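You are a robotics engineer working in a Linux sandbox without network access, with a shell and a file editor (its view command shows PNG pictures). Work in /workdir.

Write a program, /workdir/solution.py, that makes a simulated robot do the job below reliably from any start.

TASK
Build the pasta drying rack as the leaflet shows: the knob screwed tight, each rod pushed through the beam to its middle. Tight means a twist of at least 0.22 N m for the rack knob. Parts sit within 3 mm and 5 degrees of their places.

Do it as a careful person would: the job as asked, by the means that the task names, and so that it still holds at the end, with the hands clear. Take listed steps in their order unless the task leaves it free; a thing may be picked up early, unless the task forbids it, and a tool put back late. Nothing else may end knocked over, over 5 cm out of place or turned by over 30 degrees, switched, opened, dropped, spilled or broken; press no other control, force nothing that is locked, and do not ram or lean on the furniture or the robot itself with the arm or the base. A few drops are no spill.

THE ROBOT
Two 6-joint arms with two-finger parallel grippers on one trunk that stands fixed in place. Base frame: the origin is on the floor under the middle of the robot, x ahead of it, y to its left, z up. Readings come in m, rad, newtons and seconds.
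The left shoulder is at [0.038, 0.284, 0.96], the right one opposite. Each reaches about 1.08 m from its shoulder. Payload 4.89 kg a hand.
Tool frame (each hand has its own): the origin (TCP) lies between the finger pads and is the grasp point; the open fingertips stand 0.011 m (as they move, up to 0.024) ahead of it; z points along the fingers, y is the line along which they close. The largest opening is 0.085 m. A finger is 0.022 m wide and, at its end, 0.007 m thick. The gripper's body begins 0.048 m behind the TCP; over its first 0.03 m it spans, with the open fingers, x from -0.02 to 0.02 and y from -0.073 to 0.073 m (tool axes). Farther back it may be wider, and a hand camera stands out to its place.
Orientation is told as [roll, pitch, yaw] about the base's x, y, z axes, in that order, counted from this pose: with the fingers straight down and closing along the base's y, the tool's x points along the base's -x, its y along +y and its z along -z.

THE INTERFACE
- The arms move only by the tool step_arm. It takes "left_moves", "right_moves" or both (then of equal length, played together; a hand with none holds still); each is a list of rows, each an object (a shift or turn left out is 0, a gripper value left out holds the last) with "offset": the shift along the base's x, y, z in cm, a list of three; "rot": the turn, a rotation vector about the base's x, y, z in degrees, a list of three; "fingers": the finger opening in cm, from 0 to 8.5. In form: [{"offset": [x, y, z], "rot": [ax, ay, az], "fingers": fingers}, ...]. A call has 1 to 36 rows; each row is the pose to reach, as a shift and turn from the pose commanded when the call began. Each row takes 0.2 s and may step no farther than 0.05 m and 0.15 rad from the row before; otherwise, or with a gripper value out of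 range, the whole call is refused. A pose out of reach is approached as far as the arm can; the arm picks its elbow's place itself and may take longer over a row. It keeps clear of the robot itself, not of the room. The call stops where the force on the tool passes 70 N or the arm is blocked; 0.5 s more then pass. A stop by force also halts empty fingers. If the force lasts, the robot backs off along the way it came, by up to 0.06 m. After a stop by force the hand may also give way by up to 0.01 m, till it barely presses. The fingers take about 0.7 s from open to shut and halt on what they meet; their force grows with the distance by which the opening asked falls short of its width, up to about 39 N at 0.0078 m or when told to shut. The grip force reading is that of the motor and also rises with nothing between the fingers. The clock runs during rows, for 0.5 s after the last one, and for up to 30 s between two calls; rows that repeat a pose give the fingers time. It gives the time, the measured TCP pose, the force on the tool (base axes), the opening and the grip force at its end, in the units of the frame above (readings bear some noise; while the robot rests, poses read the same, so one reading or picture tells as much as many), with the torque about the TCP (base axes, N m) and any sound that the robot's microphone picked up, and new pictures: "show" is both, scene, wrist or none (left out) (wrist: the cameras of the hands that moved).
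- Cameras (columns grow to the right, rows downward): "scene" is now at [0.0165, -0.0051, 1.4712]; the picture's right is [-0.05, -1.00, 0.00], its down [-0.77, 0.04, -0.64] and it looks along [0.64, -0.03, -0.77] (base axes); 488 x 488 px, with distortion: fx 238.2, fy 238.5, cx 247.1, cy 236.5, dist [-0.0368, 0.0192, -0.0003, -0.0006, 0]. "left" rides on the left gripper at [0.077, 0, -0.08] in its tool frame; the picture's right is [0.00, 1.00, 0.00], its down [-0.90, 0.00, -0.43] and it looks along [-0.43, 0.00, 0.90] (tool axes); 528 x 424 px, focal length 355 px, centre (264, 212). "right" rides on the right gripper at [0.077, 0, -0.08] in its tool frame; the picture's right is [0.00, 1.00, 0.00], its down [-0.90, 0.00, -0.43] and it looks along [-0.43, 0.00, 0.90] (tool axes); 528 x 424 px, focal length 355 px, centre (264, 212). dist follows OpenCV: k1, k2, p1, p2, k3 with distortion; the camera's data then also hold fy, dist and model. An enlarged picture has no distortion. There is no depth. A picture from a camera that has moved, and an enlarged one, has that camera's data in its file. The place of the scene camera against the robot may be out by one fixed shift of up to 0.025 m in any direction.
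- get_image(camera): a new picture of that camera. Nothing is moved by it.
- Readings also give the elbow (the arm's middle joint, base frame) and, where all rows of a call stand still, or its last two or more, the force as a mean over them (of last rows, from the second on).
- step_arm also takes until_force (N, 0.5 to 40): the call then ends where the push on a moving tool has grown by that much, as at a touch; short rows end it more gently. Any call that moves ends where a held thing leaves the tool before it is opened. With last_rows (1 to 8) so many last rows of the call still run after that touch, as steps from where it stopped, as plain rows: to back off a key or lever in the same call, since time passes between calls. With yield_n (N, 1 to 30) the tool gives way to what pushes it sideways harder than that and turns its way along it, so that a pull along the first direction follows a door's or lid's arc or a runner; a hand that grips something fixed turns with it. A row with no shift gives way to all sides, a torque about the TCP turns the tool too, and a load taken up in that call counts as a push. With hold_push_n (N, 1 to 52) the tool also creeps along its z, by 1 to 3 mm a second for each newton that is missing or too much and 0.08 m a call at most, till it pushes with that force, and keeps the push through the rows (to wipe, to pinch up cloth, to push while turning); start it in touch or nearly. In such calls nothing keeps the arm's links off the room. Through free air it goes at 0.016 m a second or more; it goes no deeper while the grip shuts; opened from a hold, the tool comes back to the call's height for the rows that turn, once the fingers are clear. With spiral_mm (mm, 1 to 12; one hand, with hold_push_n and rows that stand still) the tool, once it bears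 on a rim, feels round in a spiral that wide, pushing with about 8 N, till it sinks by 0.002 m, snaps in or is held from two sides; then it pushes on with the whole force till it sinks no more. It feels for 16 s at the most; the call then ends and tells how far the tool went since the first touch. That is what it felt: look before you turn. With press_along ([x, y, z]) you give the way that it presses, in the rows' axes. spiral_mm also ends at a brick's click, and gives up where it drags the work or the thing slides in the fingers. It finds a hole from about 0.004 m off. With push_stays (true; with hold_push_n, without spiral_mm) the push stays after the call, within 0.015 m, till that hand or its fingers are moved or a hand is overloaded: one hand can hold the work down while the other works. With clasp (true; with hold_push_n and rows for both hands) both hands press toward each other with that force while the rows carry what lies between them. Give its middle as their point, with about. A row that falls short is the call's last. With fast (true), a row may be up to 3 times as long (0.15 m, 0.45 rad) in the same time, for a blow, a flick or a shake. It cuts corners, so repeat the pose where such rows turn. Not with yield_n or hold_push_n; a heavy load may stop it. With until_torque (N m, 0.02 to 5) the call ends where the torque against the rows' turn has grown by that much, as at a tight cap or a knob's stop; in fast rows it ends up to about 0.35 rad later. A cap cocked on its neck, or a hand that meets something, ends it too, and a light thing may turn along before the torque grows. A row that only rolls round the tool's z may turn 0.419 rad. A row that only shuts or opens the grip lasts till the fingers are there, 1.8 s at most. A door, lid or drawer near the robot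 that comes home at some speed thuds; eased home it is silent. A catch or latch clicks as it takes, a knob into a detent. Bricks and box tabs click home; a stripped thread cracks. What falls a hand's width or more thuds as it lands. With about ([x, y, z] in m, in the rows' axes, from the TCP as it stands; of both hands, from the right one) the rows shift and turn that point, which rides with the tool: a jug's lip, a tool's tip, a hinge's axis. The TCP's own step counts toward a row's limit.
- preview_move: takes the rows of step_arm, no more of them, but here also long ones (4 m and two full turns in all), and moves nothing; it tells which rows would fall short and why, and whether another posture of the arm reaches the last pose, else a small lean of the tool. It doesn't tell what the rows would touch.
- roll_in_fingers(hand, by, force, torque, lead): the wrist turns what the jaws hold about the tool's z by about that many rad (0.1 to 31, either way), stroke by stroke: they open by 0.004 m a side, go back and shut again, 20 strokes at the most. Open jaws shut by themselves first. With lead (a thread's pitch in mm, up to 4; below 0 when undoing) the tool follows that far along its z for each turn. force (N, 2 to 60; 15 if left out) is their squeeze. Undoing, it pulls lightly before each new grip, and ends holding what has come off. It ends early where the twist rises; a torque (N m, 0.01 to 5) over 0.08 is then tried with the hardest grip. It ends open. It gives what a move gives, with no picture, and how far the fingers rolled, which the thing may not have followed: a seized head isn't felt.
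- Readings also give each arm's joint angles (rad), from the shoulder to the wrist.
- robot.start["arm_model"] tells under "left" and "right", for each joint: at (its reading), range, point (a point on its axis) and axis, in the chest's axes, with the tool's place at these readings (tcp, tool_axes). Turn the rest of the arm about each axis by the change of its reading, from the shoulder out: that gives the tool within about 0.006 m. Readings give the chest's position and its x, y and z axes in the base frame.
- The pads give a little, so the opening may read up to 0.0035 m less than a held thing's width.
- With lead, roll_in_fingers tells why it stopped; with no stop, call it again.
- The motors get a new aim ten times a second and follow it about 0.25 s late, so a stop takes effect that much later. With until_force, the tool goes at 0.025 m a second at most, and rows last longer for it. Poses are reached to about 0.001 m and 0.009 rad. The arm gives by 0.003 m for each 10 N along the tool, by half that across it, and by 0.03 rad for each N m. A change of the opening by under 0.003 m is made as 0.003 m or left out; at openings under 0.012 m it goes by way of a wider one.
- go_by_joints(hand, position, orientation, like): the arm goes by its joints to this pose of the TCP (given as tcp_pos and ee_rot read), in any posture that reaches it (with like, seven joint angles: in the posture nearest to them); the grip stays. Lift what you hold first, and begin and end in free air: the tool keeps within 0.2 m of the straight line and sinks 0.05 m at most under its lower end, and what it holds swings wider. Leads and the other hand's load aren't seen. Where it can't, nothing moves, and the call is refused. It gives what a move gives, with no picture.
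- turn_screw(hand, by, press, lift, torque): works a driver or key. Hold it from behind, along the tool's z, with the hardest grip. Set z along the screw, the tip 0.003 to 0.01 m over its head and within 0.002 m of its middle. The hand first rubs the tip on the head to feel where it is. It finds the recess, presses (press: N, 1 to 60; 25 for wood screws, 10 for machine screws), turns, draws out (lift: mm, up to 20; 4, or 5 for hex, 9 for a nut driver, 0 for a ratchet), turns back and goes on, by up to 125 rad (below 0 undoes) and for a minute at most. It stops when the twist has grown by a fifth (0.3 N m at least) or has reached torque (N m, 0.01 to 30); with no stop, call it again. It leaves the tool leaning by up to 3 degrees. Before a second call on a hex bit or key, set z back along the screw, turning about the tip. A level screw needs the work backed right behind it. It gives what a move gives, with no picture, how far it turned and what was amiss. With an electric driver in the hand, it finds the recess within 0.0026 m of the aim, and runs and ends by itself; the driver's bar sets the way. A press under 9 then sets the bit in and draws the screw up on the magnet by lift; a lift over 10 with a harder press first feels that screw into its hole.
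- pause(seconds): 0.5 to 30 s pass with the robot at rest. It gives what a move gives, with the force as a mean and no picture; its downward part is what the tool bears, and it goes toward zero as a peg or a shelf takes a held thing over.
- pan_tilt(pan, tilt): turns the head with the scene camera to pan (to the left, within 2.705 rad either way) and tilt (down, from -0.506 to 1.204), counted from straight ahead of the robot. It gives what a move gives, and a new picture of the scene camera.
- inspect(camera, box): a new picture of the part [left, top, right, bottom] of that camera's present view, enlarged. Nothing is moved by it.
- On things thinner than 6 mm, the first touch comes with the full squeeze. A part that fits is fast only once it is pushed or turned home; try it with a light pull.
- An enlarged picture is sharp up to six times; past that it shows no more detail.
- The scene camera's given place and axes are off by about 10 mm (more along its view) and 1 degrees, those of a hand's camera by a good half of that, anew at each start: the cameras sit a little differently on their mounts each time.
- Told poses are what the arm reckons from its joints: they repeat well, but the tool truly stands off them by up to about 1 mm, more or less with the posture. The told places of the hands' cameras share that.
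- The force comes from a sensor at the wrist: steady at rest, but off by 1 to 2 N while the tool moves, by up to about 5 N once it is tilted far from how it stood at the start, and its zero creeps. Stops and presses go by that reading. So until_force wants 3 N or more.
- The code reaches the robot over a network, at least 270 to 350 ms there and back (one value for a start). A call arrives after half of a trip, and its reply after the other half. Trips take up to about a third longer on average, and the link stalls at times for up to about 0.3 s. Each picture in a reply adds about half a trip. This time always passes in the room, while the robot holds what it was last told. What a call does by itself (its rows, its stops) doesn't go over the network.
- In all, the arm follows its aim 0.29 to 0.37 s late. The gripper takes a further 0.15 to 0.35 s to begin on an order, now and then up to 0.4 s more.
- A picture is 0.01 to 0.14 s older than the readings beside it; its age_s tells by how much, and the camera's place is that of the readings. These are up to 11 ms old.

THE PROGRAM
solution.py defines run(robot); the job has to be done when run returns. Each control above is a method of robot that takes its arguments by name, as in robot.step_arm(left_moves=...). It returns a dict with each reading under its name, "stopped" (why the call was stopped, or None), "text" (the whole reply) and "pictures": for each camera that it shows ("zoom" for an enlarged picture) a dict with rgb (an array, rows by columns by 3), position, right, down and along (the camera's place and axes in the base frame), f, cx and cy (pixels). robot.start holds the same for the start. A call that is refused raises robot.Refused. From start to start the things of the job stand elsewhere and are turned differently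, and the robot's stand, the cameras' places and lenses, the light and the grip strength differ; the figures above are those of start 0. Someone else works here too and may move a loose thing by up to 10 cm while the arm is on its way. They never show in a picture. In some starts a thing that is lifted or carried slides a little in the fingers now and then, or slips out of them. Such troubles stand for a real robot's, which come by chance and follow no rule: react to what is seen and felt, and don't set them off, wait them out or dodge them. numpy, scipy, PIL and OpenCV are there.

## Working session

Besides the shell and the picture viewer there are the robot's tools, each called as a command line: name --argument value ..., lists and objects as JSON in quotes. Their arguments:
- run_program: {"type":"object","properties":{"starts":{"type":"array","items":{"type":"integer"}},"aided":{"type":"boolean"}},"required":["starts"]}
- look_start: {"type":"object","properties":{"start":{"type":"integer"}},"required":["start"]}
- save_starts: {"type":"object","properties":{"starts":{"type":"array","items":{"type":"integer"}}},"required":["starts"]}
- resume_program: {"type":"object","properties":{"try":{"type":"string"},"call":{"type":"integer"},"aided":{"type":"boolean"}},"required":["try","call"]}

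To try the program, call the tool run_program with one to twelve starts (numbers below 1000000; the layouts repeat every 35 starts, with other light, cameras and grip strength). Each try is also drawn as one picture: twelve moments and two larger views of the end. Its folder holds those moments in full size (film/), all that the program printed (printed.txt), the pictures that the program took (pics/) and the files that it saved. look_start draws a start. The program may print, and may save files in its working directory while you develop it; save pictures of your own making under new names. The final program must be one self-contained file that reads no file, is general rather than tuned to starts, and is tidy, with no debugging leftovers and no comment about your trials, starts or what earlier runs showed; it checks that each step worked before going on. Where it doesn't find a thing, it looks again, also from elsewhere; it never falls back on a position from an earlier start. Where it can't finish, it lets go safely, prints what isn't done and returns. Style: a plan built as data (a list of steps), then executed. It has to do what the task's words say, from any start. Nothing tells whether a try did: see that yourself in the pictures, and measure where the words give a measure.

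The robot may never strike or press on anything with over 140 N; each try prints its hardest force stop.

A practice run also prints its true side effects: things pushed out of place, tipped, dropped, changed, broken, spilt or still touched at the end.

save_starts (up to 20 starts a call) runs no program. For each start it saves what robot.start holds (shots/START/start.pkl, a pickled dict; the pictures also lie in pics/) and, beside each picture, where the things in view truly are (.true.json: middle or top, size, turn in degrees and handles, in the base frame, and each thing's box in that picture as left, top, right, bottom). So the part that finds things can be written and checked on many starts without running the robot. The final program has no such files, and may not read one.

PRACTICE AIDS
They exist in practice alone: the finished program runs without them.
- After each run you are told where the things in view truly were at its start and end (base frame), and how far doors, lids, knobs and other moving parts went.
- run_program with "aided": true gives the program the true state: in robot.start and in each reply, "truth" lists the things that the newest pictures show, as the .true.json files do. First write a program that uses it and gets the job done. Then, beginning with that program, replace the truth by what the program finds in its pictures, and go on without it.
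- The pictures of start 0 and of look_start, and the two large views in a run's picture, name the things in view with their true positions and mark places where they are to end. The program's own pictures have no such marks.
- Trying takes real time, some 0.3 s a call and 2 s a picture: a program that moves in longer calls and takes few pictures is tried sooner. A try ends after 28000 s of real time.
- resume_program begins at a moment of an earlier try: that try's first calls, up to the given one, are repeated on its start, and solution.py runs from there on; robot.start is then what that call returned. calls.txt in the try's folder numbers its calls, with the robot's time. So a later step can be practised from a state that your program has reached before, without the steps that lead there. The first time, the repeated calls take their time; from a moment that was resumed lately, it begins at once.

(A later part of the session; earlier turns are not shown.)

```bash
cd /workdir/dev; sed -n 1,300p h_steps.py
```

```text
# ---------------------------------------------------------------- handling

def locate(bench, hand, thing, rise=0.0005):
    """Measures a loose thing from close by."""
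    view = hand.look(thing.blocks(0.01)).behind(bench.blocks(thing))
    tilt = 0.5 if thing.kind is ROD else 0
    fitted = track(thing.kind.outline, [view], thing.pose, (0.005, 0.005, rise, 0, tilt, 2 if thing.kind.period else 0), 0.005,
                   lattice((0.012, 0.002), (0.012, 0.002), None, None, None, (4, 1) if thing.kind.period else None))
    if min(fitted.support, fitted.weakest + 0.2) < PLAUSIBLE:
        raise Trouble(f"the {thing.kind.name} isn't where it lay")
    thing.pose = fitted.pose


def close_on(hand, kind, place, grasp):
    """Lowers the fingers round a part and shuts them."""
    tool = place @ grasp.tool
    hand.way_out = tool @ shift(z=-LIFT)
    hand.in_vain.append(tool)
    hand.glide(tool @ shift(z=-0.035), opening=grasp.opening)
    if hand.straight(tool, rest=2, until_force=6):
        if gap(hand.tool, tool)[0] > 0.004:
            raise Trouble(f"the fingers met something on their way to the {kind.name}")
        hand.glide(hand.target @ shift(z=-0.001))
    hand.set_fingers(0)
    if abs(hand.opening - kind.width) > 0.003:
        hand.set_fingers(grasp.opening)
        raise Trouble(f"the fingers missed the {kind.name}")
    hand.in_vain.pop()
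    miss = (inv(tool) @ hand.tool)[:3, 3]
    hand.held, hand.grip, hand.home = kind, shift(-miss[0], 0, -miss[2]) @ inv(grasp.tool), place


def take(bench, pick):
    """Looks at a thing and picks it up, unless it lies too far off for the planned grasp. If it slides, it is laid back."""
    thing, planned = pick.thing, pick.thing.pose
    hand = bench.go(pick.side, planned @ pick.spin @ pick.grasp.tool @ shift(z=-HOVER), OPEN)
    locate(bench, hand, thing, 0.002 if thing.kind is ROD else 0.0005)
    distance, angle = gap(planned, thing.pose)
    if distance > 0.008 or angle > 4:
        return False
    close_on(hand, thing.kind, thing.pose @ pick.spin, pick.grasp)
    bench.loose.remove(thing)
    hand.way_out = shift(z=LIFT) @ hand.target
    hand.glide(hand.way_out, 0.012, rest=1)
    taken = hand.grip
    hand.regard()
    distance, angle = gap(taken, hand.grip)
    if (distance > 0.004 or angle > 6) and thing.pose[2, 2] > 0.9995:
        put(bench, pick.side, hand.home, pick.grasp.opening)
        bench.loose[-1] = thing
        return False
    return True


def put(bench, side, place, opening):
    """Sets the held thing down."""
    def tool(height):
        return shift(z=height) @ place @ inv(hand.grip)

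    hand = bench.hands[side]
    bench.go(side, tool(0.05))
    hand.regard()
    hand.way_out = tool(0.05)
    if not hand.straight(tool(0.012), until_force=6):
        hand.straight(tool(-0.01), 0.002, until_force=4)
    bench.loose.append(Thing(hand.held, place))
    if (hand.tool @ hand.grip)[2, 3] > place[2, 3] + 0.012:
        raise Trouble(f"something lies where the {hand.held.name} is to go")
    hand.let_go(opening)


def lay_down(bench, hand):
    """Lays the held thing back, or on another free spot; if the hand can't set it down flat, just where it is."""
    hand.regard()
    opening = min(OPEN, hand.held.width + 0.014)
    spots, costs = free_spots(bench, hand.held, None, hand.tool[:3, 3])
    if hand.home is not None:
        spots, costs, hand.home = np.vstack([[hand.home], spots]), np.r_[-1, costs], None
    grasp = Grasp(shift(z=0.004) @ inv(hand.grip), opening, 0)
    place = plan_put(hand, grasp, spots, costs, bench.surroundings(None))[1]
    if place is not None:
        put(bench, hand.side, place, opening)
    elif len(spots):
        way = spots[costs.argmin()][:3, 3] - (hand.tool @ hand.grip)[:3, 3]
        bench.go(hand.side, pose(way * (1, 1, 0)) @ hand.target)
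        hand.straight(pose((way[2] - 0.02) * Z) @ hand.target, 0.005, until_force=4)
        hand.let_go(opening)


def carry(bench, pick):
    for side in PARKS.keys() - {pick.side}:
        bench.park(side)
    if take(bench, pick):
        put(bench, pick.side, pick.goal, pick.grasp.opening)


def rehouse(bench, things):
    pick = next(filter(None, (plan_rehouse(bench, thing) for thing in things)), None)
    if not pick:
        raise Trouble(f"neither hand can move the {things[0].kind.name}")
    carry(bench, pick)


def fetch(bench, seat):
    """Takes a part for this seat. Returns the grasp, or None if it first had to be moved or seen anew."""
    if not grasps_into(bench, seat, bench.rack):
        raise Trouble("the rack stands out of reach")
    pick = plan_fetch(bench, seat)
    if not pick:
        return rehouse(bench, bench.lying(seat.kind))
    if seat.kind is ROD:
        steady_rack(bench)
    return pick.grasp if take(bench, pick) else None


def regard(bench, seat, *views):
    """Measures how the part for this seat sits in the fingers, and makes sure that it can be brought in so."""
    hand = bench.hands[seat.side]
    if not hand.regard(*views):
        raise Trouble(f"the {seat.kind.name} isn't to be seen in the fingers")
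    turned = min(gap(inv(grasp.tool), hand.grip)[1] for grasp in TO_BUILD[seat.kind])
    if turned > 25 or turned > 5 and not serves(bench, seat, bench.rack, inv(hand.grip), hand.opening):
        raise Trouble(f"the {seat.kind.name} has turned too far in the fingers")


def sight(bench, hand, over, outline, guess):
    """Measures something on top of the rack from both sides of a pose of the tool."""
    views = []
    for side in (1, -1):
        hand.glide(over @ shift(y=side * SIDE_STEP), rest=3)
        view = hand.look(placed(bench.rack, [upright_block(0.025, 0.025, -0.015, 0.065)]))
        views.append(view.behind(hand.load(view.tool, 0.001)))
    fitted = track(outline, views, guess, (0.003, 0.003, 0.003, 0.2, 0.2, 1), 0.003, lattice(*[(0.012, 0.0015)] * 3))
    if fitted.support < PLAUSIBLE:
        raise Trouble("the top of the rack doesn't look as it should")
    return fitted.pose


def aim_at_socket(bench, seat, over):
    hand = bench.hands[seat.side]
    hand.glide(over, rest=3)
    views = [hand.look(), hand.look(placed(bench.place(POST_SEAT), [lying_block(0.015, 0.03, 0.06)]))]
    regard(bench, seat, *views)
    fitted = track(BASE.outline, [view.behind(hand.load(view.tool, 0.001)) for view in views], bench.place(BASE_SEAT),
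                   (0.003, 0.003, 0.002, 0.2, 0.2, 1), 0.003, lattice((0.012, 0.002), (0.012, 0.002)))
    if fitted.support < PLAUSIBLE:
        raise Trouble("the base isn't where it stood")
    bench.rack = fitted.pose @ inv(BASE_SEAT.pose)


def aim_at_stud(bench, seat, over):
    hand = bench.hands[seat.side]
    bench.rack = sight(bench, hand, over, rack_outline(bench.built), bench.rack)
    hand.glide(over, rest=2)
    regard(bench, seat)


def lower(bench, seat):
    """Brings the held part over its seat and lowers it till it is home; where it catches, it aims anew."""
    def tool(height, aside=(0, 0)):
        return bench.rack @ shift(*aside, height) @ seat.pose @ inv(hand.grip)

    def height():
        return (inv(bench.rack) @ hand.tool @ hand.grip - seat.pose)[2, 3]

    hand, over = bench.hands[seat.side], seat.entry + seat.hover
    bench.go(seat.side, tool(over + 0.03) if seat is POST_SEAT else tool(over) @ shift(0, SIDE_STEP, -0.005))
    regard(bench, seat)
    for aside in 0.001 * np.array([(0, 0), (0, 0), (1, 0), (-1, 0), (0, 1), (0, -1)]):
        (aim_at_socket if seat is POST_SEAT else aim_at_stud)(bench, seat, tool(over))
        hand.way_out = tool(over)
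        hand.settle(tool(seat.entry + 0.003, aside), hand.grip[:3, 3], -Z)
        hand.straight(tool(-0.005, aside), 0.003, until_force=5)
        if seat.rest + 0.0015 < height() < seat.entry - 0.01:
            hand.straight(tool(-0.008, aside), 0.002, until_force=12)
        if seat is BEAM_SEAT:
            hand.regard(hand.look().behind(POST_SEAT.blocks(bench.rack, 0.002)[1:]))
        if height() < seat.rest + seat.drop:
            return
        hand.glide(tool(over), 0.005)
    raise Trouble(f"the {seat.kind.name} doesn't go home")


def run_down(hand):
    """Screws the knob down till the twist rises, and draws the fingers back."""
    hand.held = None
    for _ in range(4):
        if hand.call("roll_in_fingers", hand=hand.side, by=25, lead=1.0, force=15, torque=0.08)["stopped"]:
            break
    hand.aim = hand.told
    hand.let_go(0.055)


TIGHT = 0.33   # N m; half as much again as is asked for
STEADYING_PUSH = 15   # N; keeps the rack from turning on the table


def wring(hand):
    """Turns the gripped knob in small steps till the twist says that it is tight."""
    def step(degrees, push=STEADYING_PUSH):
        hand.call("step_arm", **{f"{hand.side}_moves": [{"rot": [0, 0, -degrees]}] * 3}, hold_push_n=push)
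        return float(hand.read("torque")[2])

    zero = (step(0) + step(0)) / 2
    twists, turned = [0.0, 0.0], 0.0
    while np.mean(twists[-2:]) < TIGHT and turned < 75:
        degrees = float(np.clip((TIGHT - max(twists)) / 0.03, 1.5, 8))
        turned += degrees
        twists.append(step(degrees) - zero)
    step(-1.5, 1)
    hand.aim = hand.told
    return np.mean(twists[-2:]) >= TIGHT


def find_beam(bench, view, freedom=(0.005, 0.005, 0.002, 0.5, 0.5, 2), reach=0.005):
    view = view.behind([b for seat in bench.built[3:] for b in seat.blocks(bench.rack, 0.001)])
    moves = lattice(*[(4 * spread, 0.002) if spread else None for spread in freedom[:2]], None, None, None, (3 * freedom[5], 1.5))
    fitted = track(BEAM.outline, [view], bench.place(BEAM_SEAT), freedom, reach, moves)
    if fitted.support < PLAUSIBLE:
        raise Trouble("the beam isn't where it was")
    bench.rack = fitted.pose @ inv(BEAM_SEAT.pose)


def steady_rack(bench):
    """The left hand takes hold of the post, so that the rack doesn't give way to the rods."""
    if bench.hands["left"].steadying:
        return
    find_beam(bench, bench.go("left", bench.rack @ TOP_VIEW, OPEN).look())
    hold = bench.rack @ STEADY_HOLD
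    hand = bench.go("left", hold @ shift(z=-HOVER), 0.06)
    hand.way_out = hand.target
    if hand.straight(hold, 0.005, rest=2, until_force=3):
        raise Trouble("the fingers met something on their way to the post")
    hand.steadying = True
    hand.set_fingers(0)
    if abs(hand.opening - POST.width) > 0.003:
        raise Trouble("the fingers missed the post")


def thread(bench, seat):
    """Aims the held rod at its hole and pushes it in as far as the fingers allow. Returns where its middle then is."""
    def tool(along, up=0.0):
        return bench.place(seat) @ shift(along, 0, up) @ inv(hand.grip)

    hand, touch = bench.hands[seat.side], -ROD_HALF - BEAM_SIDE
    over_beam = [b for other in bench.built if other.kind in (BEAM, ROD) for b in other.blocks(shift(z=SAG) @ bench.rack)]
    bench.go(seat.side, tool(*ROD_WAY[0]), avoid=over_beam)
    for _ in range(4):
        above = hand.look()
        regard(bench, seat, above)
        find_beam(bench, above.behind(hand.load(above.tool, 0.001)))
        hand.glide([tool(*station) for station in ROD_WAY], rest=3)
        hand.way_out = tool(*ROD_WAY[2])
        near = hand.look(placed(bench.place(seat), [block((-0.04, -0.015, -0.015), (0, 0.015, 0.015))]))
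        if hand.regard(above, near):
            find_beam(bench, near.behind(hand.load(near.tool, 0.0005)), (0.002, 0, 0.002, 0, 0, 0), 0.002)
            hand.way_out = tool(ROD_WAY[2][0])
            hand.settle(tool(touch - 0.004), apply(hand.grip, ROD_HALF * X), bench.place(seat)[:3, 0])
            if not hand.straight(tool(touch + 0.012), 0.003, until_force=5):
                hand.straight(tool(-STAND_OFF), 0.005, rest=2, until_force=10)
                offset = (inv(bench.place(seat)) @ hand.tool @ hand.grip)[0, 3]
                if offset > -STAND_OFF - 0.008:
                    return offset
        hand.glide(hand.way_out, 0.008, rest=2)
        hand.way_out = None
        regard(bench, seat)
        hand.glide([tool(*station) for station in ROD_WAY[1::-1]], rest=3)
    raise Trouble("the rod doesn't go into its hole")


def rod_offsets(bench, seats, lookout):
    """How far each of these rods stands off its middle."""
    view = bench.go("right", lookout @ ROD_VIEW, OPEN).look()
    find_beam(bench, view)
    offsets = []
    for seat in seats:
        fitted = track(ROD.outline, [view.behind(bench.blocks(seat))], bench.place(seat), (0.01, 0.0003, 0, 0, 0.3, 0.5),
                       0.003, lattice((0.06, 0.002)))
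        if fitted.support < PLAUSIBLE:
            bench.built.remove(seat)
            raise Trouble("a rod isn't in its hole")
        offsets.append((inv(bench.place(seat)) @ fitted.pose)[0, 3])
    return offsets


def centre(bench, seat, offset):
    """Slides a rod in its hole by what it is off its middle."""
    steady_rack(bench)
    grasp, place = TO_BUILD[ROD][0], bench.place(seat) @ shift(x=min(offset, 0) - STAND_OFF)
    hand = bench.go(seat.side, place @ grasp.tool @ shift(z=-LIFT), grasp.opening)
    close_on(hand, ROD, place, grasp)
    hand.held = None
    hand.straight(place @ shift(x=-offset) @ inv(hand.grip), 0.002, rest=2, until_force=10)
    hand.let_go(grasp.opening)


# ---------------------------------------------------------------- the steps
# Each returns True once it has found its work done; else it is called again.
```

```bash
cd /workdir/dev; sed -n 300,560p h_steps.py; cat x_log.py; cat lg.sh b.sh vl.py
```

```text
# Each returns True once it has found its work done; else it is called again.

LOOKOUTS = [[("right", (0.76, -0.33, 1.14), 0, 0), ("left", (0.76, 0.33, 1.14), 0, 0), ("left", (0.72, 0.03, 1.14), 0, 0)],
            [("left", (0.6, 0.3, 1.14), -20, 0), ("left", (0.85, 0.35, 1.1), -40, -10),
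             ("right", (0.6, -0.25, 1.14), 20, 0), ("right", (0.85, -0.2, 1.12), 40, -10)]]
OFF_MIDDLE = 0.0015


def free_hands(bench):
    """Draws back from close work and lays down what is still held."""
    for side in ("right", "left"):
        hand = bench.hands[side]
        if hand.steadying:
            hand.let_go(0.06)
        way_out, hand.way_out = hand.way_out, None
        if hand.held:
            hand.set_fingers(0)
            hand.check_load()
        if way_out is not None:
            hand.straight(way_out, 0.008)
        if hand.held:
            lay_down(bench, hand)
    return True


def calibrate(bench, side):
    y = np.sign(PARKS[side][1, 3])
    places = [hand_pose((0.7, 0.5 * y, 0.9), 0, 20), hand_pose((0.65, 0.25 * y, 0.9), 0, 20), hand_pose((0.45, 0.4 * y, 1.0), 0, 20)]
    if not any(bench.go(side, tool, avoid=bench.clutter()).calibrate() for tool in places):
        raise Trouble(f"the {side} camera doesn't make out its fingers")
    return True


def dropped_home(bench, seat):
    """Does the part sit in its seat?"""
    view = bench.go("left", bench.rack @ TOP_VIEW, OPEN, seat.blocks(bench.rack)).look(seat.blocks(bench.rack, 0.03))
    fitted = track(seat.kind.outline, [view], shift(z=seat.rest) @ bench.place(seat), (0.003, 0.003, 0.001, 0.5, 0.5, 1), 0.003,
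                   lattice((0.008, 0.002), (0.008, 0.002)))
    off = inv(bench.place(seat)) @ fitted.pose
    return fitted.quality > 0.7 and off[2, 3] < seat.rest + 0.003


def survey(bench):
    if POST_SEAT not in bench.built:
        bench.built = []
    views, (seat, *_) = [], [seat for seat in SEATS if seat not in bench.built] or [None]
    for lookouts in LOOKOUTS:
        views += [bench.go(side, hand_pose(*view), OPEN, bench.clutter()).look() for side, *view in lookouts]
        missing = bench.take_stock(views)
        if seat in (BEAM_SEAT, SPACER_SEAT, KNOB_SEAT) and missing == [seat.kind.name] and dropped_home(bench, seat):
            bench.built.append(seat)
            return True
        if not missing:
            return True
    raise Trouble(f"not to be found: {', '.join(missing)}")


def gauge(bench):
    (base,) = bench.lying(BASE)
    pick = cheapest(plan_take(bench, side, base, grasp, bench.surroundings(base)) for side in PARKS for grasp in TO_CARRY[BASE])
    if not pick:
        raise Trouble("neither hand reaches the base")
    locate(bench, bench.go(pick.side, base.pose @ pick.spin @ pick.grasp.tool @ shift(z=-HOVER), OPEN), base, 0.005)
    change, bench.top = base.pose[2, 3] - bench.top, base.pose[2, 3]
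    for thing in bench.loose:
        if thing is not base:
            thing.pose = shift(z=change) @ thing.pose
    return True


def choose_site(bench):
    """Where the left hand reaches the top of the rack and the right one its holes: where the base is, if that will do."""
    def good(site):
        return workable(bench, site @ inv(BASE_SEAT.pose))

    if bench.built:
        return True
    (base,) = bench.lying(BASE)
    grid = lattice((0.09, 0.015), (0.15, 0.015), None, None, None, (30, 10))
    costs = norm(grid[:, :3, 3], axis=1) / 0.05 + np.abs(grid[:, 1, 0]) * 3
    sites = shift(0.76, 0.06, bench.top) @ grid[np.argsort(costs)] @ turn(Z, -45)
    footprints = carried(sites, fill(BASE.blocks, 0.03))
    fixed = [b for thing in bench.lying(REST) + bench.lying(ROD) for b in thing.blocks()]
    sites = sites[(bench.inside(footprints) > 0) & (clearance(footprints, fixed) > 0.03)]
    here = [site for site in base.pose @ spins(BASE)[0] if abs(wrap(heading(site[:, 0]) + 45)) < 35 and good(site)]
    site = next(iter(here), None) if here else next((s for s in sites if good(shift(x=0.01) @ s) and good(s)), None)
    if site is None:
        raise Trouble("there is no site for the rack within reach")
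    bench.rack = site @ inv(BASE_SEAT.pose)
    return True


def on_site(bench):
    return bench.built or gap(bench.rack_on(bench.lying(BASE)[0].pose), bench.rack)[0] < 0.008


def clear_site(bench):
    in_the_way = [thing for thing in bench.loose if thing.kind not in (BASE, REST)
                  and clearance(fill(thing.blocks()), BASE_SEAT.blocks(bench.rack)) < 0.02]
    if on_site(bench) or not in_the_way:
        return True
    rehouse(bench, in_the_way)
    return False


def place_base(bench):
    if bench.built:
        return True
    if not on_site(bench):
        (base,) = bench.lying(BASE)
        pick = plan_carry(bench, base, bench.place(BASE_SEAT) @ spins(BASE)[0], np.zeros(4))
        if not pick:
            spots, costs = free_spots(bench, BASE, base, bench.rack[:3, 3])
            pick = plan_carry(bench, base, spots, costs) if len(spots) else None
        if not pick:
            raise Trouble("neither hand can move the base")
        carry(bench, pick)
        locate(bench, bench.hands[pick.side], bench.lying(BASE)[0])
        return False
    (base,) = bench.lying(BASE)
    bench.loose.remove(base)
    bench.rack, bench.built = bench.rack_on(base.pose), [BASE_SEAT]
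    return True


def lay_out(bench):
    """Lays the parts for the post and its top where the left hand can take them beside the growing rack."""
    awkward = [thing for seat in before(ROD_SEATS[0]) if seat not in bench.built and not plan_fetch(bench, seat)
               for thing in bench.lying(seat.kind)]
    pick = next(filter(None, (plan_rehouse(bench, thing) for thing in awkward)), None)
    if pick:
        carry(bench, pick)
    return not pick


def mount(bench, seat):
    if seat in bench.built:
        return True
    grasp, hand = fetch(bench, seat), bench.hands[seat.side]
    if not grasp:
        return False
    lower(bench, seat)
    bench.built.append(seat)
    if seat is KNOB_SEAT and norm(hand.grip[:2, 3]) < 0.001 and norm(hand.grip[:2, 2]) < 0.03:
        run_down(hand)
    else:
        hand.let_go(grasp.opening + 0.008)
    return True


def tighten(bench, seat):
    grasp = TO_BUILD[KNOB][0]
    over = shift(z=0.035) @ bench.place(seat) @ grasp.tool
    hand = bench.go(seat.side, over @ shift(y=SIDE_STEP), OPEN)
    knob = pose(sight(bench, hand, over, KNOB.outline, bench.place(seat))[:3, 3], bench.place(seat)[:3, :3])
    hand.glide(over)
    close_on(hand, KNOB, knob, grasp)
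    if knob[2, 3] > bench.place(seat)[2, 3] + 0.0025:
        run_down(hand)
        return False
    hand.held = None
    tight = wring(hand)
    hand.let_go(grasp.opening)
    return tight


def push_rod(bench, seat):
    if seat not in bench.built:
        grasp = fetch(bench, seat)
        if not grasp:
            return False
        offset = thread(bench, seat)
        bench.built.append(seat)
        bench.hands[seat.side].let_go(grasp.opening)
        centre(bench, seat, offset)
    (offset,) = rod_offsets(bench, [seat], bench.place(seat))
    if abs(offset) > OFF_MIDDLE:
        centre(bench, seat, offset)
    return abs(offset) <= OFF_MIDDLE


def check_rods(bench):
    doubtful = [seat for seat in ROD_SEATS if seat not in bench.built]
    if not doubtful:
        offsets = rod_offsets(bench, ROD_SEATS, bench.rack @ turn(Z, 90) @ shift(-0.02, 0, 0.05))
        doubtful = [seat for seat, offset in zip(ROD_SEATS, offsets) if abs(offset) > OFF_MIDDLE + 0.0005]
    return all([push_rod(bench, seat) for seat in doubtful])


def park(bench):
    for side in ("right", "left"):
        bench.park(side)
    return True


# ---------------------------------------------------------------- the plan

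Step = namedtuple("Step", "title action arguments renewed", defaults=((), False))   # renewed: done anew after any trouble

PLAN = [
    Step("free the hands", free_hands, renewed=True),
    Step("find how the left camera sits", calibrate, ["left"]),
    Step("find how the right camera sits", calibrate, ["right"]),
    Step("find the parts", survey, renewed=True),
    Step("measure the table's height", gauge),
    Step("choose a site for the rack", choose_site, renewed=True),
    Step("clear the site", clear_site, renewed=True),
    Step("set the base on the site", place_base, renewed=True),
    Step("lay the parts ready", lay_out, renewed=True),
    Step("stand the post in the socket", mount, [POST_SEAT]),
    Step("lay the beam on the post", mount, [BEAM_SEAT]),
    Step("put the spacer ring on the stud", mount, [SPACER_SEAT]),
    Step("screw the knob on", mount, [KNOB_SEAT]),
    Step("tighten the knob", tighten, [KNOB_SEAT]),
    *[Step(f"push the {which} {pair} rod to its middle", push_rod, [seat])
      for (pair, which), seat in zip(product(("inner", "middle", "outer"), ("first", "second")), ROD_SEATS)],
    Step("check all rods", check_rods),
    Step("take the hands away", park),
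]
ROUNDS, PATIENCE = 8, 12   # calls of one step; troubles in all


def attempt(robot, bench, step):
    try:
        if any(step.action(bench, *step.arguments) for _ in range(ROUNDS)):
            return True
        print(f"{step.title}: it doesn't come right")
    except (Trouble, robot.Refused) as trouble:
        print(f"{step.title}: {trouble}")
    except (ValueError, IndexError, cv2.error) as error:
        print(f"{step.title}: it can't be worked out ({error})")
    return False


def run(robot):
    bench, todo, troubles = Bench(robot), list(PLAN), 0
    while todo and troubles < PATIENCE:
        if attempt(robot, bench, todo[0]):
            todo.pop(0)
        else:
            troubles += 1
            todo = [step for step in PLAN if step in todo or step.renewed]
    if not todo:
        print("The rack is built.")
        return
    for step in (PLAN[0], PLAN[-1]):
        any(attempt(robot, bench, step) for _ in range(3))
    print("Not done:", "; ".join(step.title for step in todo if not step.renewed))


# ---- dev harness
import pickle, time, os
np.set_printoptions(precision=4, suppress=True, linewidth=200)
DEV = dict(calls=0, pics=0, truth={}, rods=[], bench=None)
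def log(*a):
    with open('log.txt', 'a') as f: _print(f"[{DEV['calls']}]", *a, file=f)
def P6(T):
    return 'mm %s deg %s' % (np.round(T[:3, 3] * 1000, 1), np.round(np.degrees(rotvec(T)), 1))
_print = print
def print(*a):
    _print(f"[{DEV['calls']}]", *a); log('PRINT', *a)
_call = Hand.call
def call(self, control, **kw):
    r = _call(self, control, **kw)
    DEV['calls'] += 1
    if control not in ('get_image', 'inspect'):
        opts = ' '.join(f"{k[:11]}={len(v) if 'moves' in k else v}" for k, v in kw.items())
        extra = [l for l in r['text'].split('\n') if not l.startswith(('left_', 'right_', 'clock', 'chest', 'head', 'truth', 'left joints', 'right joints', 'stopped'))]
        log('   ', control, opts, 't', r.get('clock'), 'at', self.read('tcp_pos'), 'F', self.read('mean force') if control == 'pause' else self.read('wrist_force'), 'M', self.read('torque'), 'o', self.read('opening'), self.read('grip_force'), (r['stopped'] or '')[:110], *extra)
    for t in r.get('truth') or []:
        now = (np.array(t['centre']), t['yaw'], t['tilt'])
        olds = DEV['truth'].setdefault(t['name'], [])
        if not any(norm(o[0] - now[0]) < 0.0015 and abs(wrap(o[1] - now[1])) < 3 and abs(o[2] - now[2]) < 2 for o in olds):
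            log('TRUE', t['name'], t['centre'], t['yaw'], t['tilt'])
            DEV['truth'][t['name']] = (olds if t['name'] == 'drying rod' else []) + [now]
    DEV['last'] = r.get('truth')
    return r
Hand.call = call
def draw(view, outline, frame, img, col, scale):
    for p in visible_outline(view, outline, frame)[1]:
        cv2.circle(img, tuple(int(k) for k in np.round(((p + 0.5) * scale - 0.5) * 8)), 6, col, -1, cv2.LINE_AA, 3)
_track = track
def track(outline, views, guess, freedom, reach, moves, carriers=None):
    import sys
    f = _track(outline, views, guess, freedom, reach, moves, carriers)
    v = views[-1]; c = carriers[-1] if carriers else np.eye(4)
    img = cv2.resize(v.rgb.clip(0, 255).astype(np.uint8), None, fx=1.5, fy=1.5, interpolation=cv2.INTER_CUBIC)
    draw(v, outline, c @ guess, img, (0, 255, 255), 1.5); draw(v, outline, c @ f.pose, img, (255, 0, 255), 1.5)
    DEV['pics'] += 1
    who = sys._getframe(1)
    if who.f_code.co_name in ('sought', '<genexpr>', '<listcomp>'): return f
    what = outline.__name__[:-8]
    name = f"f{DEV['calls']:03d}_{DEV['pics']:03d}_{who.f_code.co_name}_{what[:6].strip()}"
    cv2.imwrite(name + '.jpg', img[..., ::-1])
    log('  fit', name, 'S %.2f W %.2f' % (f.support, f.weakest), f.count, 'moved', P6(inv(guess) @ f.pose), '' if carriers else 'at %s %.1f' % (np.round(f.pose[:3, 3], 4), heading(f.pose[:, 0])))
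    return f
_find_grip = find_grip
def find_grip(kind, grip, views):
    f = _find_grip(kind, grip, views); v = views[-1]
    img = cv2.resize(v.rgb.clip(0, 255).astype(np.uint8), None, fx=1.5, fy=1.5, interpolation=cv2.INTER_CUBIC)
    draw(v, kind.outline, v.tool @ grip, img, (0, 255, 255), 1.5); draw(v, kind.outline, v.tool @ f.pose @ grip, img, (255, 0, 255), 1.5)
    DEV['pics'] += 1
    name = f"f{DEV['calls']:03d}_{DEV['pics']:03d}_regard_{kind.name[:6].strip()}"
    cv2.imwrite(name + '.jpg', img[..., ::-1])
    log('  fit', name, 'S %.2f W %.2f' % (f.support, f.weakest), f.count, 'moved', P6(inv(PINCH) @ f.pose @ PINCH))
    return f
_look = Hand.look
def look(self, points=None):
    v = _look(self, points)
    b = DEV['bench']
    pickle.dump(dict(png=cv2.imencode('.png', v.rgb.astype(np.uint8))[1], f=v.f, cx=v.centre[0] + 0.5, cy=v.centre[1] + 0.5, camera=v.camera, tool=v.tool, opening=self.opening,
                     side=self.side, grip=self.grip, held=self.held and self.held.name, truth=DEV['last'], rack=b.rack, top=b.top, built=[SEATS.index(s) for s in b.built],
                     loose=[(t.kind.name, t.pose) for t in b.loose]), open(f"v{DEV['calls']:03d}.pkl", 'wb'))
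    return v
Hand.look = look
_find_mount = find_mount
def find_mount(shots):
    m, s = _find_mount(shots); log('mount S %.2f' % s, P6(inv(NOMINAL_MOUNT) @ m)); return m, s
_attempt = attempt
def attempt(robot, bench, step):
    DEV['bench'] = bench
    log('STEP', step.title, 't', bench.hands['left'].readings['clock'])
    KN = lambda k: k and k.name
    pickle.dump(dict(step=step.title, top=bench.top, edges=bench.edges, back=bench.back, rack=bench.rack, built=[SEATS.index(s) for s in bench.built],
                     loose=[(t.kind.name, t.pose) for t in bench.loose], readings={k: v for k, v in bench.hands['left'].readings.items() if k not in ('pictures', 'truth')},
                     hands={s: dict(lens=h.lens and {k: (v.shape if k == 'rgb' else v) for k, v in h.lens.items()}, mount=h.mount, offset=h.offset, aim=h.aim, held=KN(h.held),
                                    grip=h.grip, home=h.home, way_out=h.way_out, steadying=h.steadying) for s, h in bench.hands.items()}), open(f"ck{DEV['calls']:03d}.pkl", 'wb'))
    return _attempt(robot, bench, step)
_stock = Bench.take_stock
def take_stock(self, views):
    m = _stock(self, views)
    log('stock', 'top %.4f' % self.top, 'missing', m, *['%s %s %d;' % (t.kind.name, np.round(t.pose[:3, 3], 3), heading(t.pose[:, 0])) for t in self.loose]); return m
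Bench.take_stock = take_stock
_take = take
def take(bench, pick):
    log('take', pick.thing.kind.name, pick.side, 'cost %.1f' % pick.cost, 'opening', pick.grasp.opening, 'spin', P6(pick.spin), 'goal', pick.goal is not None and P6(pick.goal))
    return _take(bench, pick)
_let_go = Hand.let_go
def let_go(self, opening):
    b = DEV['bench']
    if self.held and b.built and b.built[-1].kind is self.held: log('let go', self.held.name, P6(inv(b.place(b.built[-1])) @ self.tool @ self.grip))
    return _let_go(self, opening)
Hand.let_go = let_go
_Bench = Bench
def restore(robot):
    import zlib, base64
    st = pickle.loads(zlib.decompress(base64.b64decode(STATE)))
    K = {k.name: k for k in (BASE, REST, BEAM, POST, ROD, KNOB, SPACER)}
    class R: start = {**st['readings'], **robot.start}
    b = _Bench(R)
    b.top, b.edges, b.back, b.rack = (st[k] for k in ('top', 'edges', 'back', 'rack'))
    b.built, b.loose = [SEATS[k] for k in st['built']], [Thing(K[n], p) for n, p in st['loose']]
    for s, h in b.hands.items():
        h.__dict__.update(st['hands'][s], robot=robot)
        h.held = K.get(h.held)
        if h.lens: h.lens['rgb'] = np.zeros(h.lens['rgb'], np.uint8)
    DEV['bench'] = b
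    return b, [s.title for s in PLAN].index(st['step'])
_run = run
def run(robot):
    global Bench, list
    if 'STATE' in globals():
        b, k = restore(robot)
        if 'experiment' in globals() and experiment(robot, b) is False: return
        Bench = lambda robot: b
        _list = list
        list = lambda x: _list(x)[k:] if x is PLAN else _list(x)
    _run(robot)
# lg.sh run_start from to [all]
f=/workdir/runs/$1/log.txt
awk -F'[][]' -v a=$2 -v b=$3 '$2>=a && $2<=b' $f | sed 's/step_arm //; s/right_moves/R/; s/left_moves/L/; s/(\(right\|left\) hand).*//; s/  */ /g' | if [ -z "$4" ]; then grep -v '^\[[0-9]*\] \(L=\|R=\|pause\)' ; else sed 's/ M \[[^]]*\] o/ o/'; fi | cut -c1-${W:-170}
cd /workdir/dev; python build.py a_geom.py b_vision.py c_parts.py d_arm.py e_hand.py f_find.py g_bench.py h_steps.py "$@"; wc -l ../solution.py; date
"""loads the program's names and saved views"""
import sys,os,pickle,time,glob
G=globals(); exec(compile(''.join(open(f'/workdir/dev/{f}.py').read() for f in 'a_geom b_vision c_parts d_arm e_hand f_find g_bench h_steps'.split()),'sol','exec'),G)
np.set_printoptions(precision=3,suppress=True,linewidth=170)
KINDS={k.name:k for k in (BASE,REST,BEAM,POST,ROD,KNOB,SPACER)}
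def load(p):
    d=pickle.load(open(p if p.startswith('/') else '/workdir/runs/'+p,'rb'))
    v=View(dict(rgb=cv2.imdecode(d['png'],1),f=d['f'],cx=d['cx'],cy=d['cy']),d['camera'],d['tool'],placed(d['tool'],finger_screens(d['opening'])))
    return v,d
def P6(T): return '%s %s'%(np.round(T[:3,3]*1000,1),np.round(np.degrees(rotvec(T)),1))
def show(view,items=(),scale=1.5):
    img=cv2.resize(view.rgb.clip(0,255).astype(np.uint8),None,fx=scale,fy=scale,interpolation=cv2.INTER_CUBIC)
    for (o,f),col in zip(items,[(255,0,255),(0,255,255),(255,0,0),(0,0,255)]*9):
        for p in visible_outline(view,o,f)[1]:
            cv2.circle(img,tuple(int(k) for k in np.round(((p+0.5)*scale-0.5)*8)),7,col,-1,cv2.LINE_AA,3)
    return img
def save(imgs,cols=2,name='/workdir/pics/m.png'):
    imgs=list(imgs); imgs+=[imgs[0]*0]*(-len(imgs)%cols)
    cv2.imwrite(name,np.vstack([np.hstack(imgs[k:k+cols]) for k in range(0,len(imgs),cols)])[...,::-1])
```

```bash
cd /workdir/dev; for s in 1 5 6 8 16; do echo == $s; cat ../runs/021_start$s/printed.txt | cut -c1-200; done; ls ../runs/021_start8 | head -30; W=200 sh lg.sh 021_start8 195 330
```

```text
== 1
[109] stand the post in the socket: the post slipped out of the fingers
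[291] push the second inner rod to its middle: the beam isn't where it was
[470] push the first outer rod to its middle: the fingers met something on their way to the rod
[590] The rack is built.
== 5
[67] set the base on the site: the base slipped out of the fingers
[233] push the first inner rod to its middle: the beam isn't where it was
[426] push the second middle rod to its middle: the beam isn't where it was
[496] push the first outer rod to its middle: the fingers met something on their way to the rod
[519] push the first outer rod to its middle: the fingers met something on their way to the rod
[673] The rack is built.
== 6
[378] push the first outer rod to its middle: the fingers met something on their way to the rod
[479] push the second outer rod to its middle: the rod has turned too far in the fingers
[581] check all rods: a rod isn't in its hole
[602] find the parts: not to be found: rod
[618] find the parts: not to be found: rod
[634] find the parts: not to be found: rod
[650] find the parts: not to be found: rod
[666] find the parts: not to be found: rod
[682] find the parts: not to be found: rod
[698] find the parts: not to be found: rod
[714] find the parts: not to be found: rod
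[739] check all rods: the rod isn't where it lay
[745] Not done: check all rods; take the hands away
== 8
[418] push the first outer rod to its middle: the fingers met something on their way to the rod
[441] push the first outer rod to its middle: the fingers met something on their way to the rod
[604] The rack is built.
== 16
[295] push the first inner rod to its middle: it doesn't come right
[660] push the second outer rod to its middle: it doesn't come right
[677] push the second outer rod to its middle: a rod isn't in its hole
[693] find the parts: not to be found: rod
[709] find the parts: not to be found: rod
[725] find the parts: not to be found: rod
[741] find the parts: not to be found: rod
[757] find the parts: not to be found: rod
[773] find the parts: not to be found: rod
[789] find the parts: not to be found: rod
[805] find the parts: not to be found: rod
[821] find the parts: not to be found: rod
[822] Not done: push the second outer rod to its middle; check all rods; take the hands away
calls.txt
ck000.pkl
ck010.pkl
ck020.pkl
ck027.pkl
ck031.pkl
ck060.pkl
ck077.pkl
ck092.pkl
ck111.pkl
ck134.pkl
ck156.pkl
ck181.pkl
ck208.pkl
ck279.pkl
ck335.pkl
ck365.pkl
ck413.pkl
ck418.pkl
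ck422.pkl
ck431.pkl
ck441.pkl
ck445.pkl
ck454.pkl
ck515.pkl
ck563.pkl
ck598.pkl
f031_001_locate_base.jpg
f035_002_locate_beam.jpg
f040_004_regard_beam.jpg
[195] TRUE rack knob [0.759, 0.061, 1.027] 73.0 0
[201] TRUE rack knob [0.759, 0.061, 1.027] 69.0 0
[204] TRUE rack knob [0.759, 0.061, 1.027] 66.0 0
[208] STEP push the first inner rod to its middle t 602.9
[210] fit f210_078_find_beam_beam S 0.97 W 0.95 116 moved mm [-1.3 0.8 -0.3] deg [-0. 0.1 -0.6] at [0.7585 0.0636 0.9754] -45.4
[214] take rod right cost 1.8 opening 0.028 spin mm [0. 0. 0.] deg [ 0. 0. 180.] goal False
[216] fit f216_079_locate_rod S 1.00 W 1.00 150 moved mm [ 0.7 -0.2 0.3] deg [ 0. -0.1 0. ] at [ 0.7501 -0.3718 0.7572] 97.4
[220] TRUE drying rod [0.749, -0.372, 0.817] 7.0 90
[221] fit f221_081_regard_rod S 0.98 W 0.98 115 moved mm [ 0.2 0. -0.2] deg [-0. 0.3 -0. ]
[222] TRUE drying rod [0.731, -0.021, 1.102] 132.0 90
[224] fit f224_083_regard_rod S 0.85 W 0.95 117 moved mm [ 0. -0. -0.] deg [ 0. -0. 0.1]
[224] fit f224_084_find_beam_beam S 0.99 W 0.98 333 moved mm [ 2. -0.5 0. ] deg [-0.1 0. 0.5] at [0.7596 0.0617 0.9755] -44.9
[225] TRUE drying rod [0.687, -0.067, 0.983] 137.0 90
[226] fit f226_086_regard_rod S 0.86 W 0.95 183 moved mm [-0.1 0. -0. ] deg [-0. 0. -0.]
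[226] fit f226_087_find_beam_beam S 1.00 W 1.00 33 moved mm [-0.1 0. 0.3] deg [-0. 0. 0.] at [0.7595 0.0618 0.9758] -44.9
[227] TRUE drying rod [0.692, -0.063, 0.992] 137.0 90
[231] TRUE drying rod [0.703, -0.051, 0.992] 137.0 90
[232] TRUE drying rod [0.759, 0.005, 0.992] 135.0 90
[232] let go rod mm [-42. -0.1 0.5] deg [ 0.1 -0. -0.1]
[233] TRUE drying rod [0.759, 0.004, 0.991] 122.0 88
[239] TRUE rack post [0.761, 0.063, 0.885] -135.0 1
[239] TRUE rack beam [0.763, 0.065, 0.99] 135.0 1
[239] TRUE spacer ring [0.763, 0.065, 1.01] -46.0 1
[239] TRUE drying rod [0.763, 0.008, 0.991] 127.0 89
[239] TRUE rack knob [0.763, 0.065, 1.028] 66.0 1
[240] TRUE drying rod [0.763, 0.008, 0.992] 130.0 89
[243] fit f243_088_find_beam_beam S 0.99 W 0.99 399 moved mm [ 0.6 4.1 -0.1] deg [-0.9 -0.1 0.3] at [0.7628 0.0643 0.9756] -44.6
[243] fit f243_089_rod_offsets_rod S 0.66 W 0.13 162 moved mm [-15.5 0.3 0. ] deg [-0. -0.3 -0.3] at [0.7804 0.0256 0.9929] 45.1
[248] TRUE pasta rack base [0.76, 0.062, 0.758] -45.0 0
[248] TRUE spacer ring [0.765, 0.066, 1.01] -46.0 2
[248] TRUE drying rod [0.773, 0.018, 0.992] 131.0 89
[248] TRUE rack knob [0.765, 0.067, 1.028] 66.0 2
[249] TRUE spacer ring [0.763, 0.065, 1.01] -46.0 1
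[249] TRUE rack knob [0.763, 0.065, 1.028] 66.0 1
[252] fit f252_090_find_beam_beam S 1.00 W 1.00 397 moved mm [ 0. -0. 0.4] deg [ 0.3 -0. 0. ] at [0.7628 0.0643 0.976 ] -44.5
[252] fit f252_091_rod_offsets_rod S 0.82 W 0.52 124 moved mm [-12.4 0.1 -0. ] deg [-0. -0.5 -0.4] at [0.7828 0.0276 0.9931] 45.0
[257] TRUE drying rod [0.782, 0.026, 0.992] 132.0 89
[261] fit f261_092_find_beam_beam S 0.99 W 0.99 400 moved mm [-0.1 -0.1 -0. ] deg [0.3 0. 0. ] at [0.7627 0.0643 0.976 ] -44.5
[261] fit f261_093_rod_offsets_rod S 0.94 W 0.89 120 moved mm [-14.8 -0.1 -0. ] deg [ 0. -1.3 0.4] at [0.781 0.0257 0.993 ] 45.9
[265] TRUE drying rod [0.782, 0.026, 0.992] 129.0 89
[266] TRUE rack post [0.763, 0.064, 0.885] -134.0 2
[266] TRUE rack beam [0.765, 0.066, 0.99] 136.0 2
[266] TRUE spacer ring [0.765, 0.067, 1.01] -46.0 2
[266] TRUE drying rod [0.786, 0.03, 0.992] 132.0 90
[266] TRUE rack knob [0.766, 0.067, 1.028] 67.0 2
[267] TRUE drying rod [0.786, 0.03, 0.992] 146.0 92
[270] fit f270_094_find_beam_beam S 0.99 W 0.99 399 moved mm [ 0.4 2.3 -0.3] deg [-1.2 0. 0.2] at [0.7645 0.0656 0.9756] -44.3
[270] fit f270_095_rod_offsets_rod S 0.96 W 0.92 162 moved mm [-11.3 -0.3 0. ] deg [ 0. 0.2 -0.4] at [0.7858 0.0297 0.9929] 45.4
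[275] TRUE drying rod [0.794, 0.039, 0.992] 144.0 91
[279] fit f279_096_find_beam_beam S 0.99 W 0.99 397 moved mm [-0.1 0.2 0.3] deg [ 0.3 -0. -0.1] at [0.7646 0.0658 0.9759] -44.3
[279] fit f279_097_rod_offsets_rod S 0.96 W 0.87 149 moved mm [0.4 0.4 0. ] deg [ 0. 0.4 -0. ] at [0.7935 0.0387 0.9929] 45.7
[279] STEP push the second inner rod to its middle t 748.6
[279] take rod right cost 1.8 opening 0.028 spin mm [0. 0. 0.] deg [ 0. 0. 180.] goal False
[281] fit f281_098_locate_rod S 0.99 W 0.99 150 moved mm [ 0.2 -0.2 0.4] deg [ 0. -0.1 0. ] at [ 0.8294 -0.3618 0.7573] 97.4
[285] TRUE drying rod [0.829, -0.362, 0.817] 7.0 90
[286] fit f286_100_regard_rod S 0.97 W 0.99 122 moved mm [ 0.1 0. -0.3] deg [0. 0. 0.]
[287] TRUE drying rod [0.683, 0.039, 1.104] 140.0 91
[289] fit f289_112_regard_rod S 0.82 W 0.92 122 moved mm [ 0.1 -0.1 -0. ] deg [ 0. -0. -0.]
[289] fit f289_113_find_beam_beam S 0.99 W 0.99 287 moved mm [ 0.1 0. -0.1] deg [-0. 0.1 0.1] at [0.7647 0.0658 0.9759] -44.3
[290] TRUE drying rod [0.636, -0.008, 0.986] 142.0 91
[291] fit f291_125_regard_rod S 0.84 W 0.92 190 moved mm [ 0.1 0.1 -0.2] deg [-0. -0. -0.]
[291] fit f291_126_find_beam_beam S 1.00 W 1.00 31 moved mm [-0.6 0. 0.2] deg [-0. 0. -0.] at [0.7643 0.0662 0.976 ] -44.3
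[292] TRUE drying rod [0.641, -0.003, 0.994] 142.0 91
[294] TRUE drying rod [0.641, -0.004, 0.996] 142.0 91
[296] TRUE drying rod [0.653, 0.008, 0.995] 142.0 91
[297] TRUE drying rod [0.707, 0.065, 0.993] 141.0 91
[297] let go rod mm [-43. 0.1 0.4] deg [-0. -0.2 0.1]
[298] TRUE drying rod [0.708, 0.065, 0.992] 132.0 89
[304] TRUE rack post [0.764, 0.066, 0.885] -135.0 2
[304] TRUE rack beam [0.766, 0.068, 0.99] 135.0 2
[304] TRUE spacer ring [0.767, 0.069, 1.01] -46.0 2
[304] TRUE drying rod [0.795, 0.041, 0.992] 147.0 92
[304] TRUE drying rod [0.714, 0.071, 0.992] 134.0 90
[304] TRUE rack knob [0.767, 0.069, 1.028] 66.0 2
[308] fit f308_127_find_beam_beam S 0.99 W 0.99 366 moved mm [ 0.1 2.4 -0.1] deg [-0.1 -0. -0.4] at [0.766 0.0678 0.9758] -44.7
[308] fit f308_128_rod_offsets_rod S 0.62 W 0.10 162 moved mm [-10.2 -0.3 0. ] deg [-0. 0.1 0.5] at [0.7308 0.0888 0.9931] 45.8
[313] TRUE drying rod [0.72, 0.079, 0.992] 133.0 90
[317] fit f317_129_find_beam_beam S 0.98 W 0.98 369 moved mm [-0. -0.2 -0. ] deg [ 0.1 -0. -0. ] at [0.7658 0.0677 0.9758] -44.7
[317] fit f317_130_rod_offsets_rod S 0.91 W 0.62 120 moved mm [-18.9 0.2 0. ] deg [-0. 0.2 0.2] at [0.7242 0.0828 0.9933] 45.5
[322] TRUE drying rod [0.733, 0.092, 0.992] 133.0 90
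[323] TRUE drying rod [0.733, 0.092, 0.992] 146.0 92
[326] fit f326_131_find_beam_beam S 0.98 W 0.98 369 moved mm [ 0. -0. -0.1] deg [-0. 0. 0.] at [0.7658 0.0677 0.9757] -44.7
[326] fit f326_132_rod_offsets_rod S 0.99 W 0.98 162 moved mm [-6.8 0. 0. ] deg [-0. 0.4 0.2] at [0.7329 0.0913 0.9929] 45.5
[330] TRUE pasta rack base [0.761, 0.064, 0.758] -45.0 0
```

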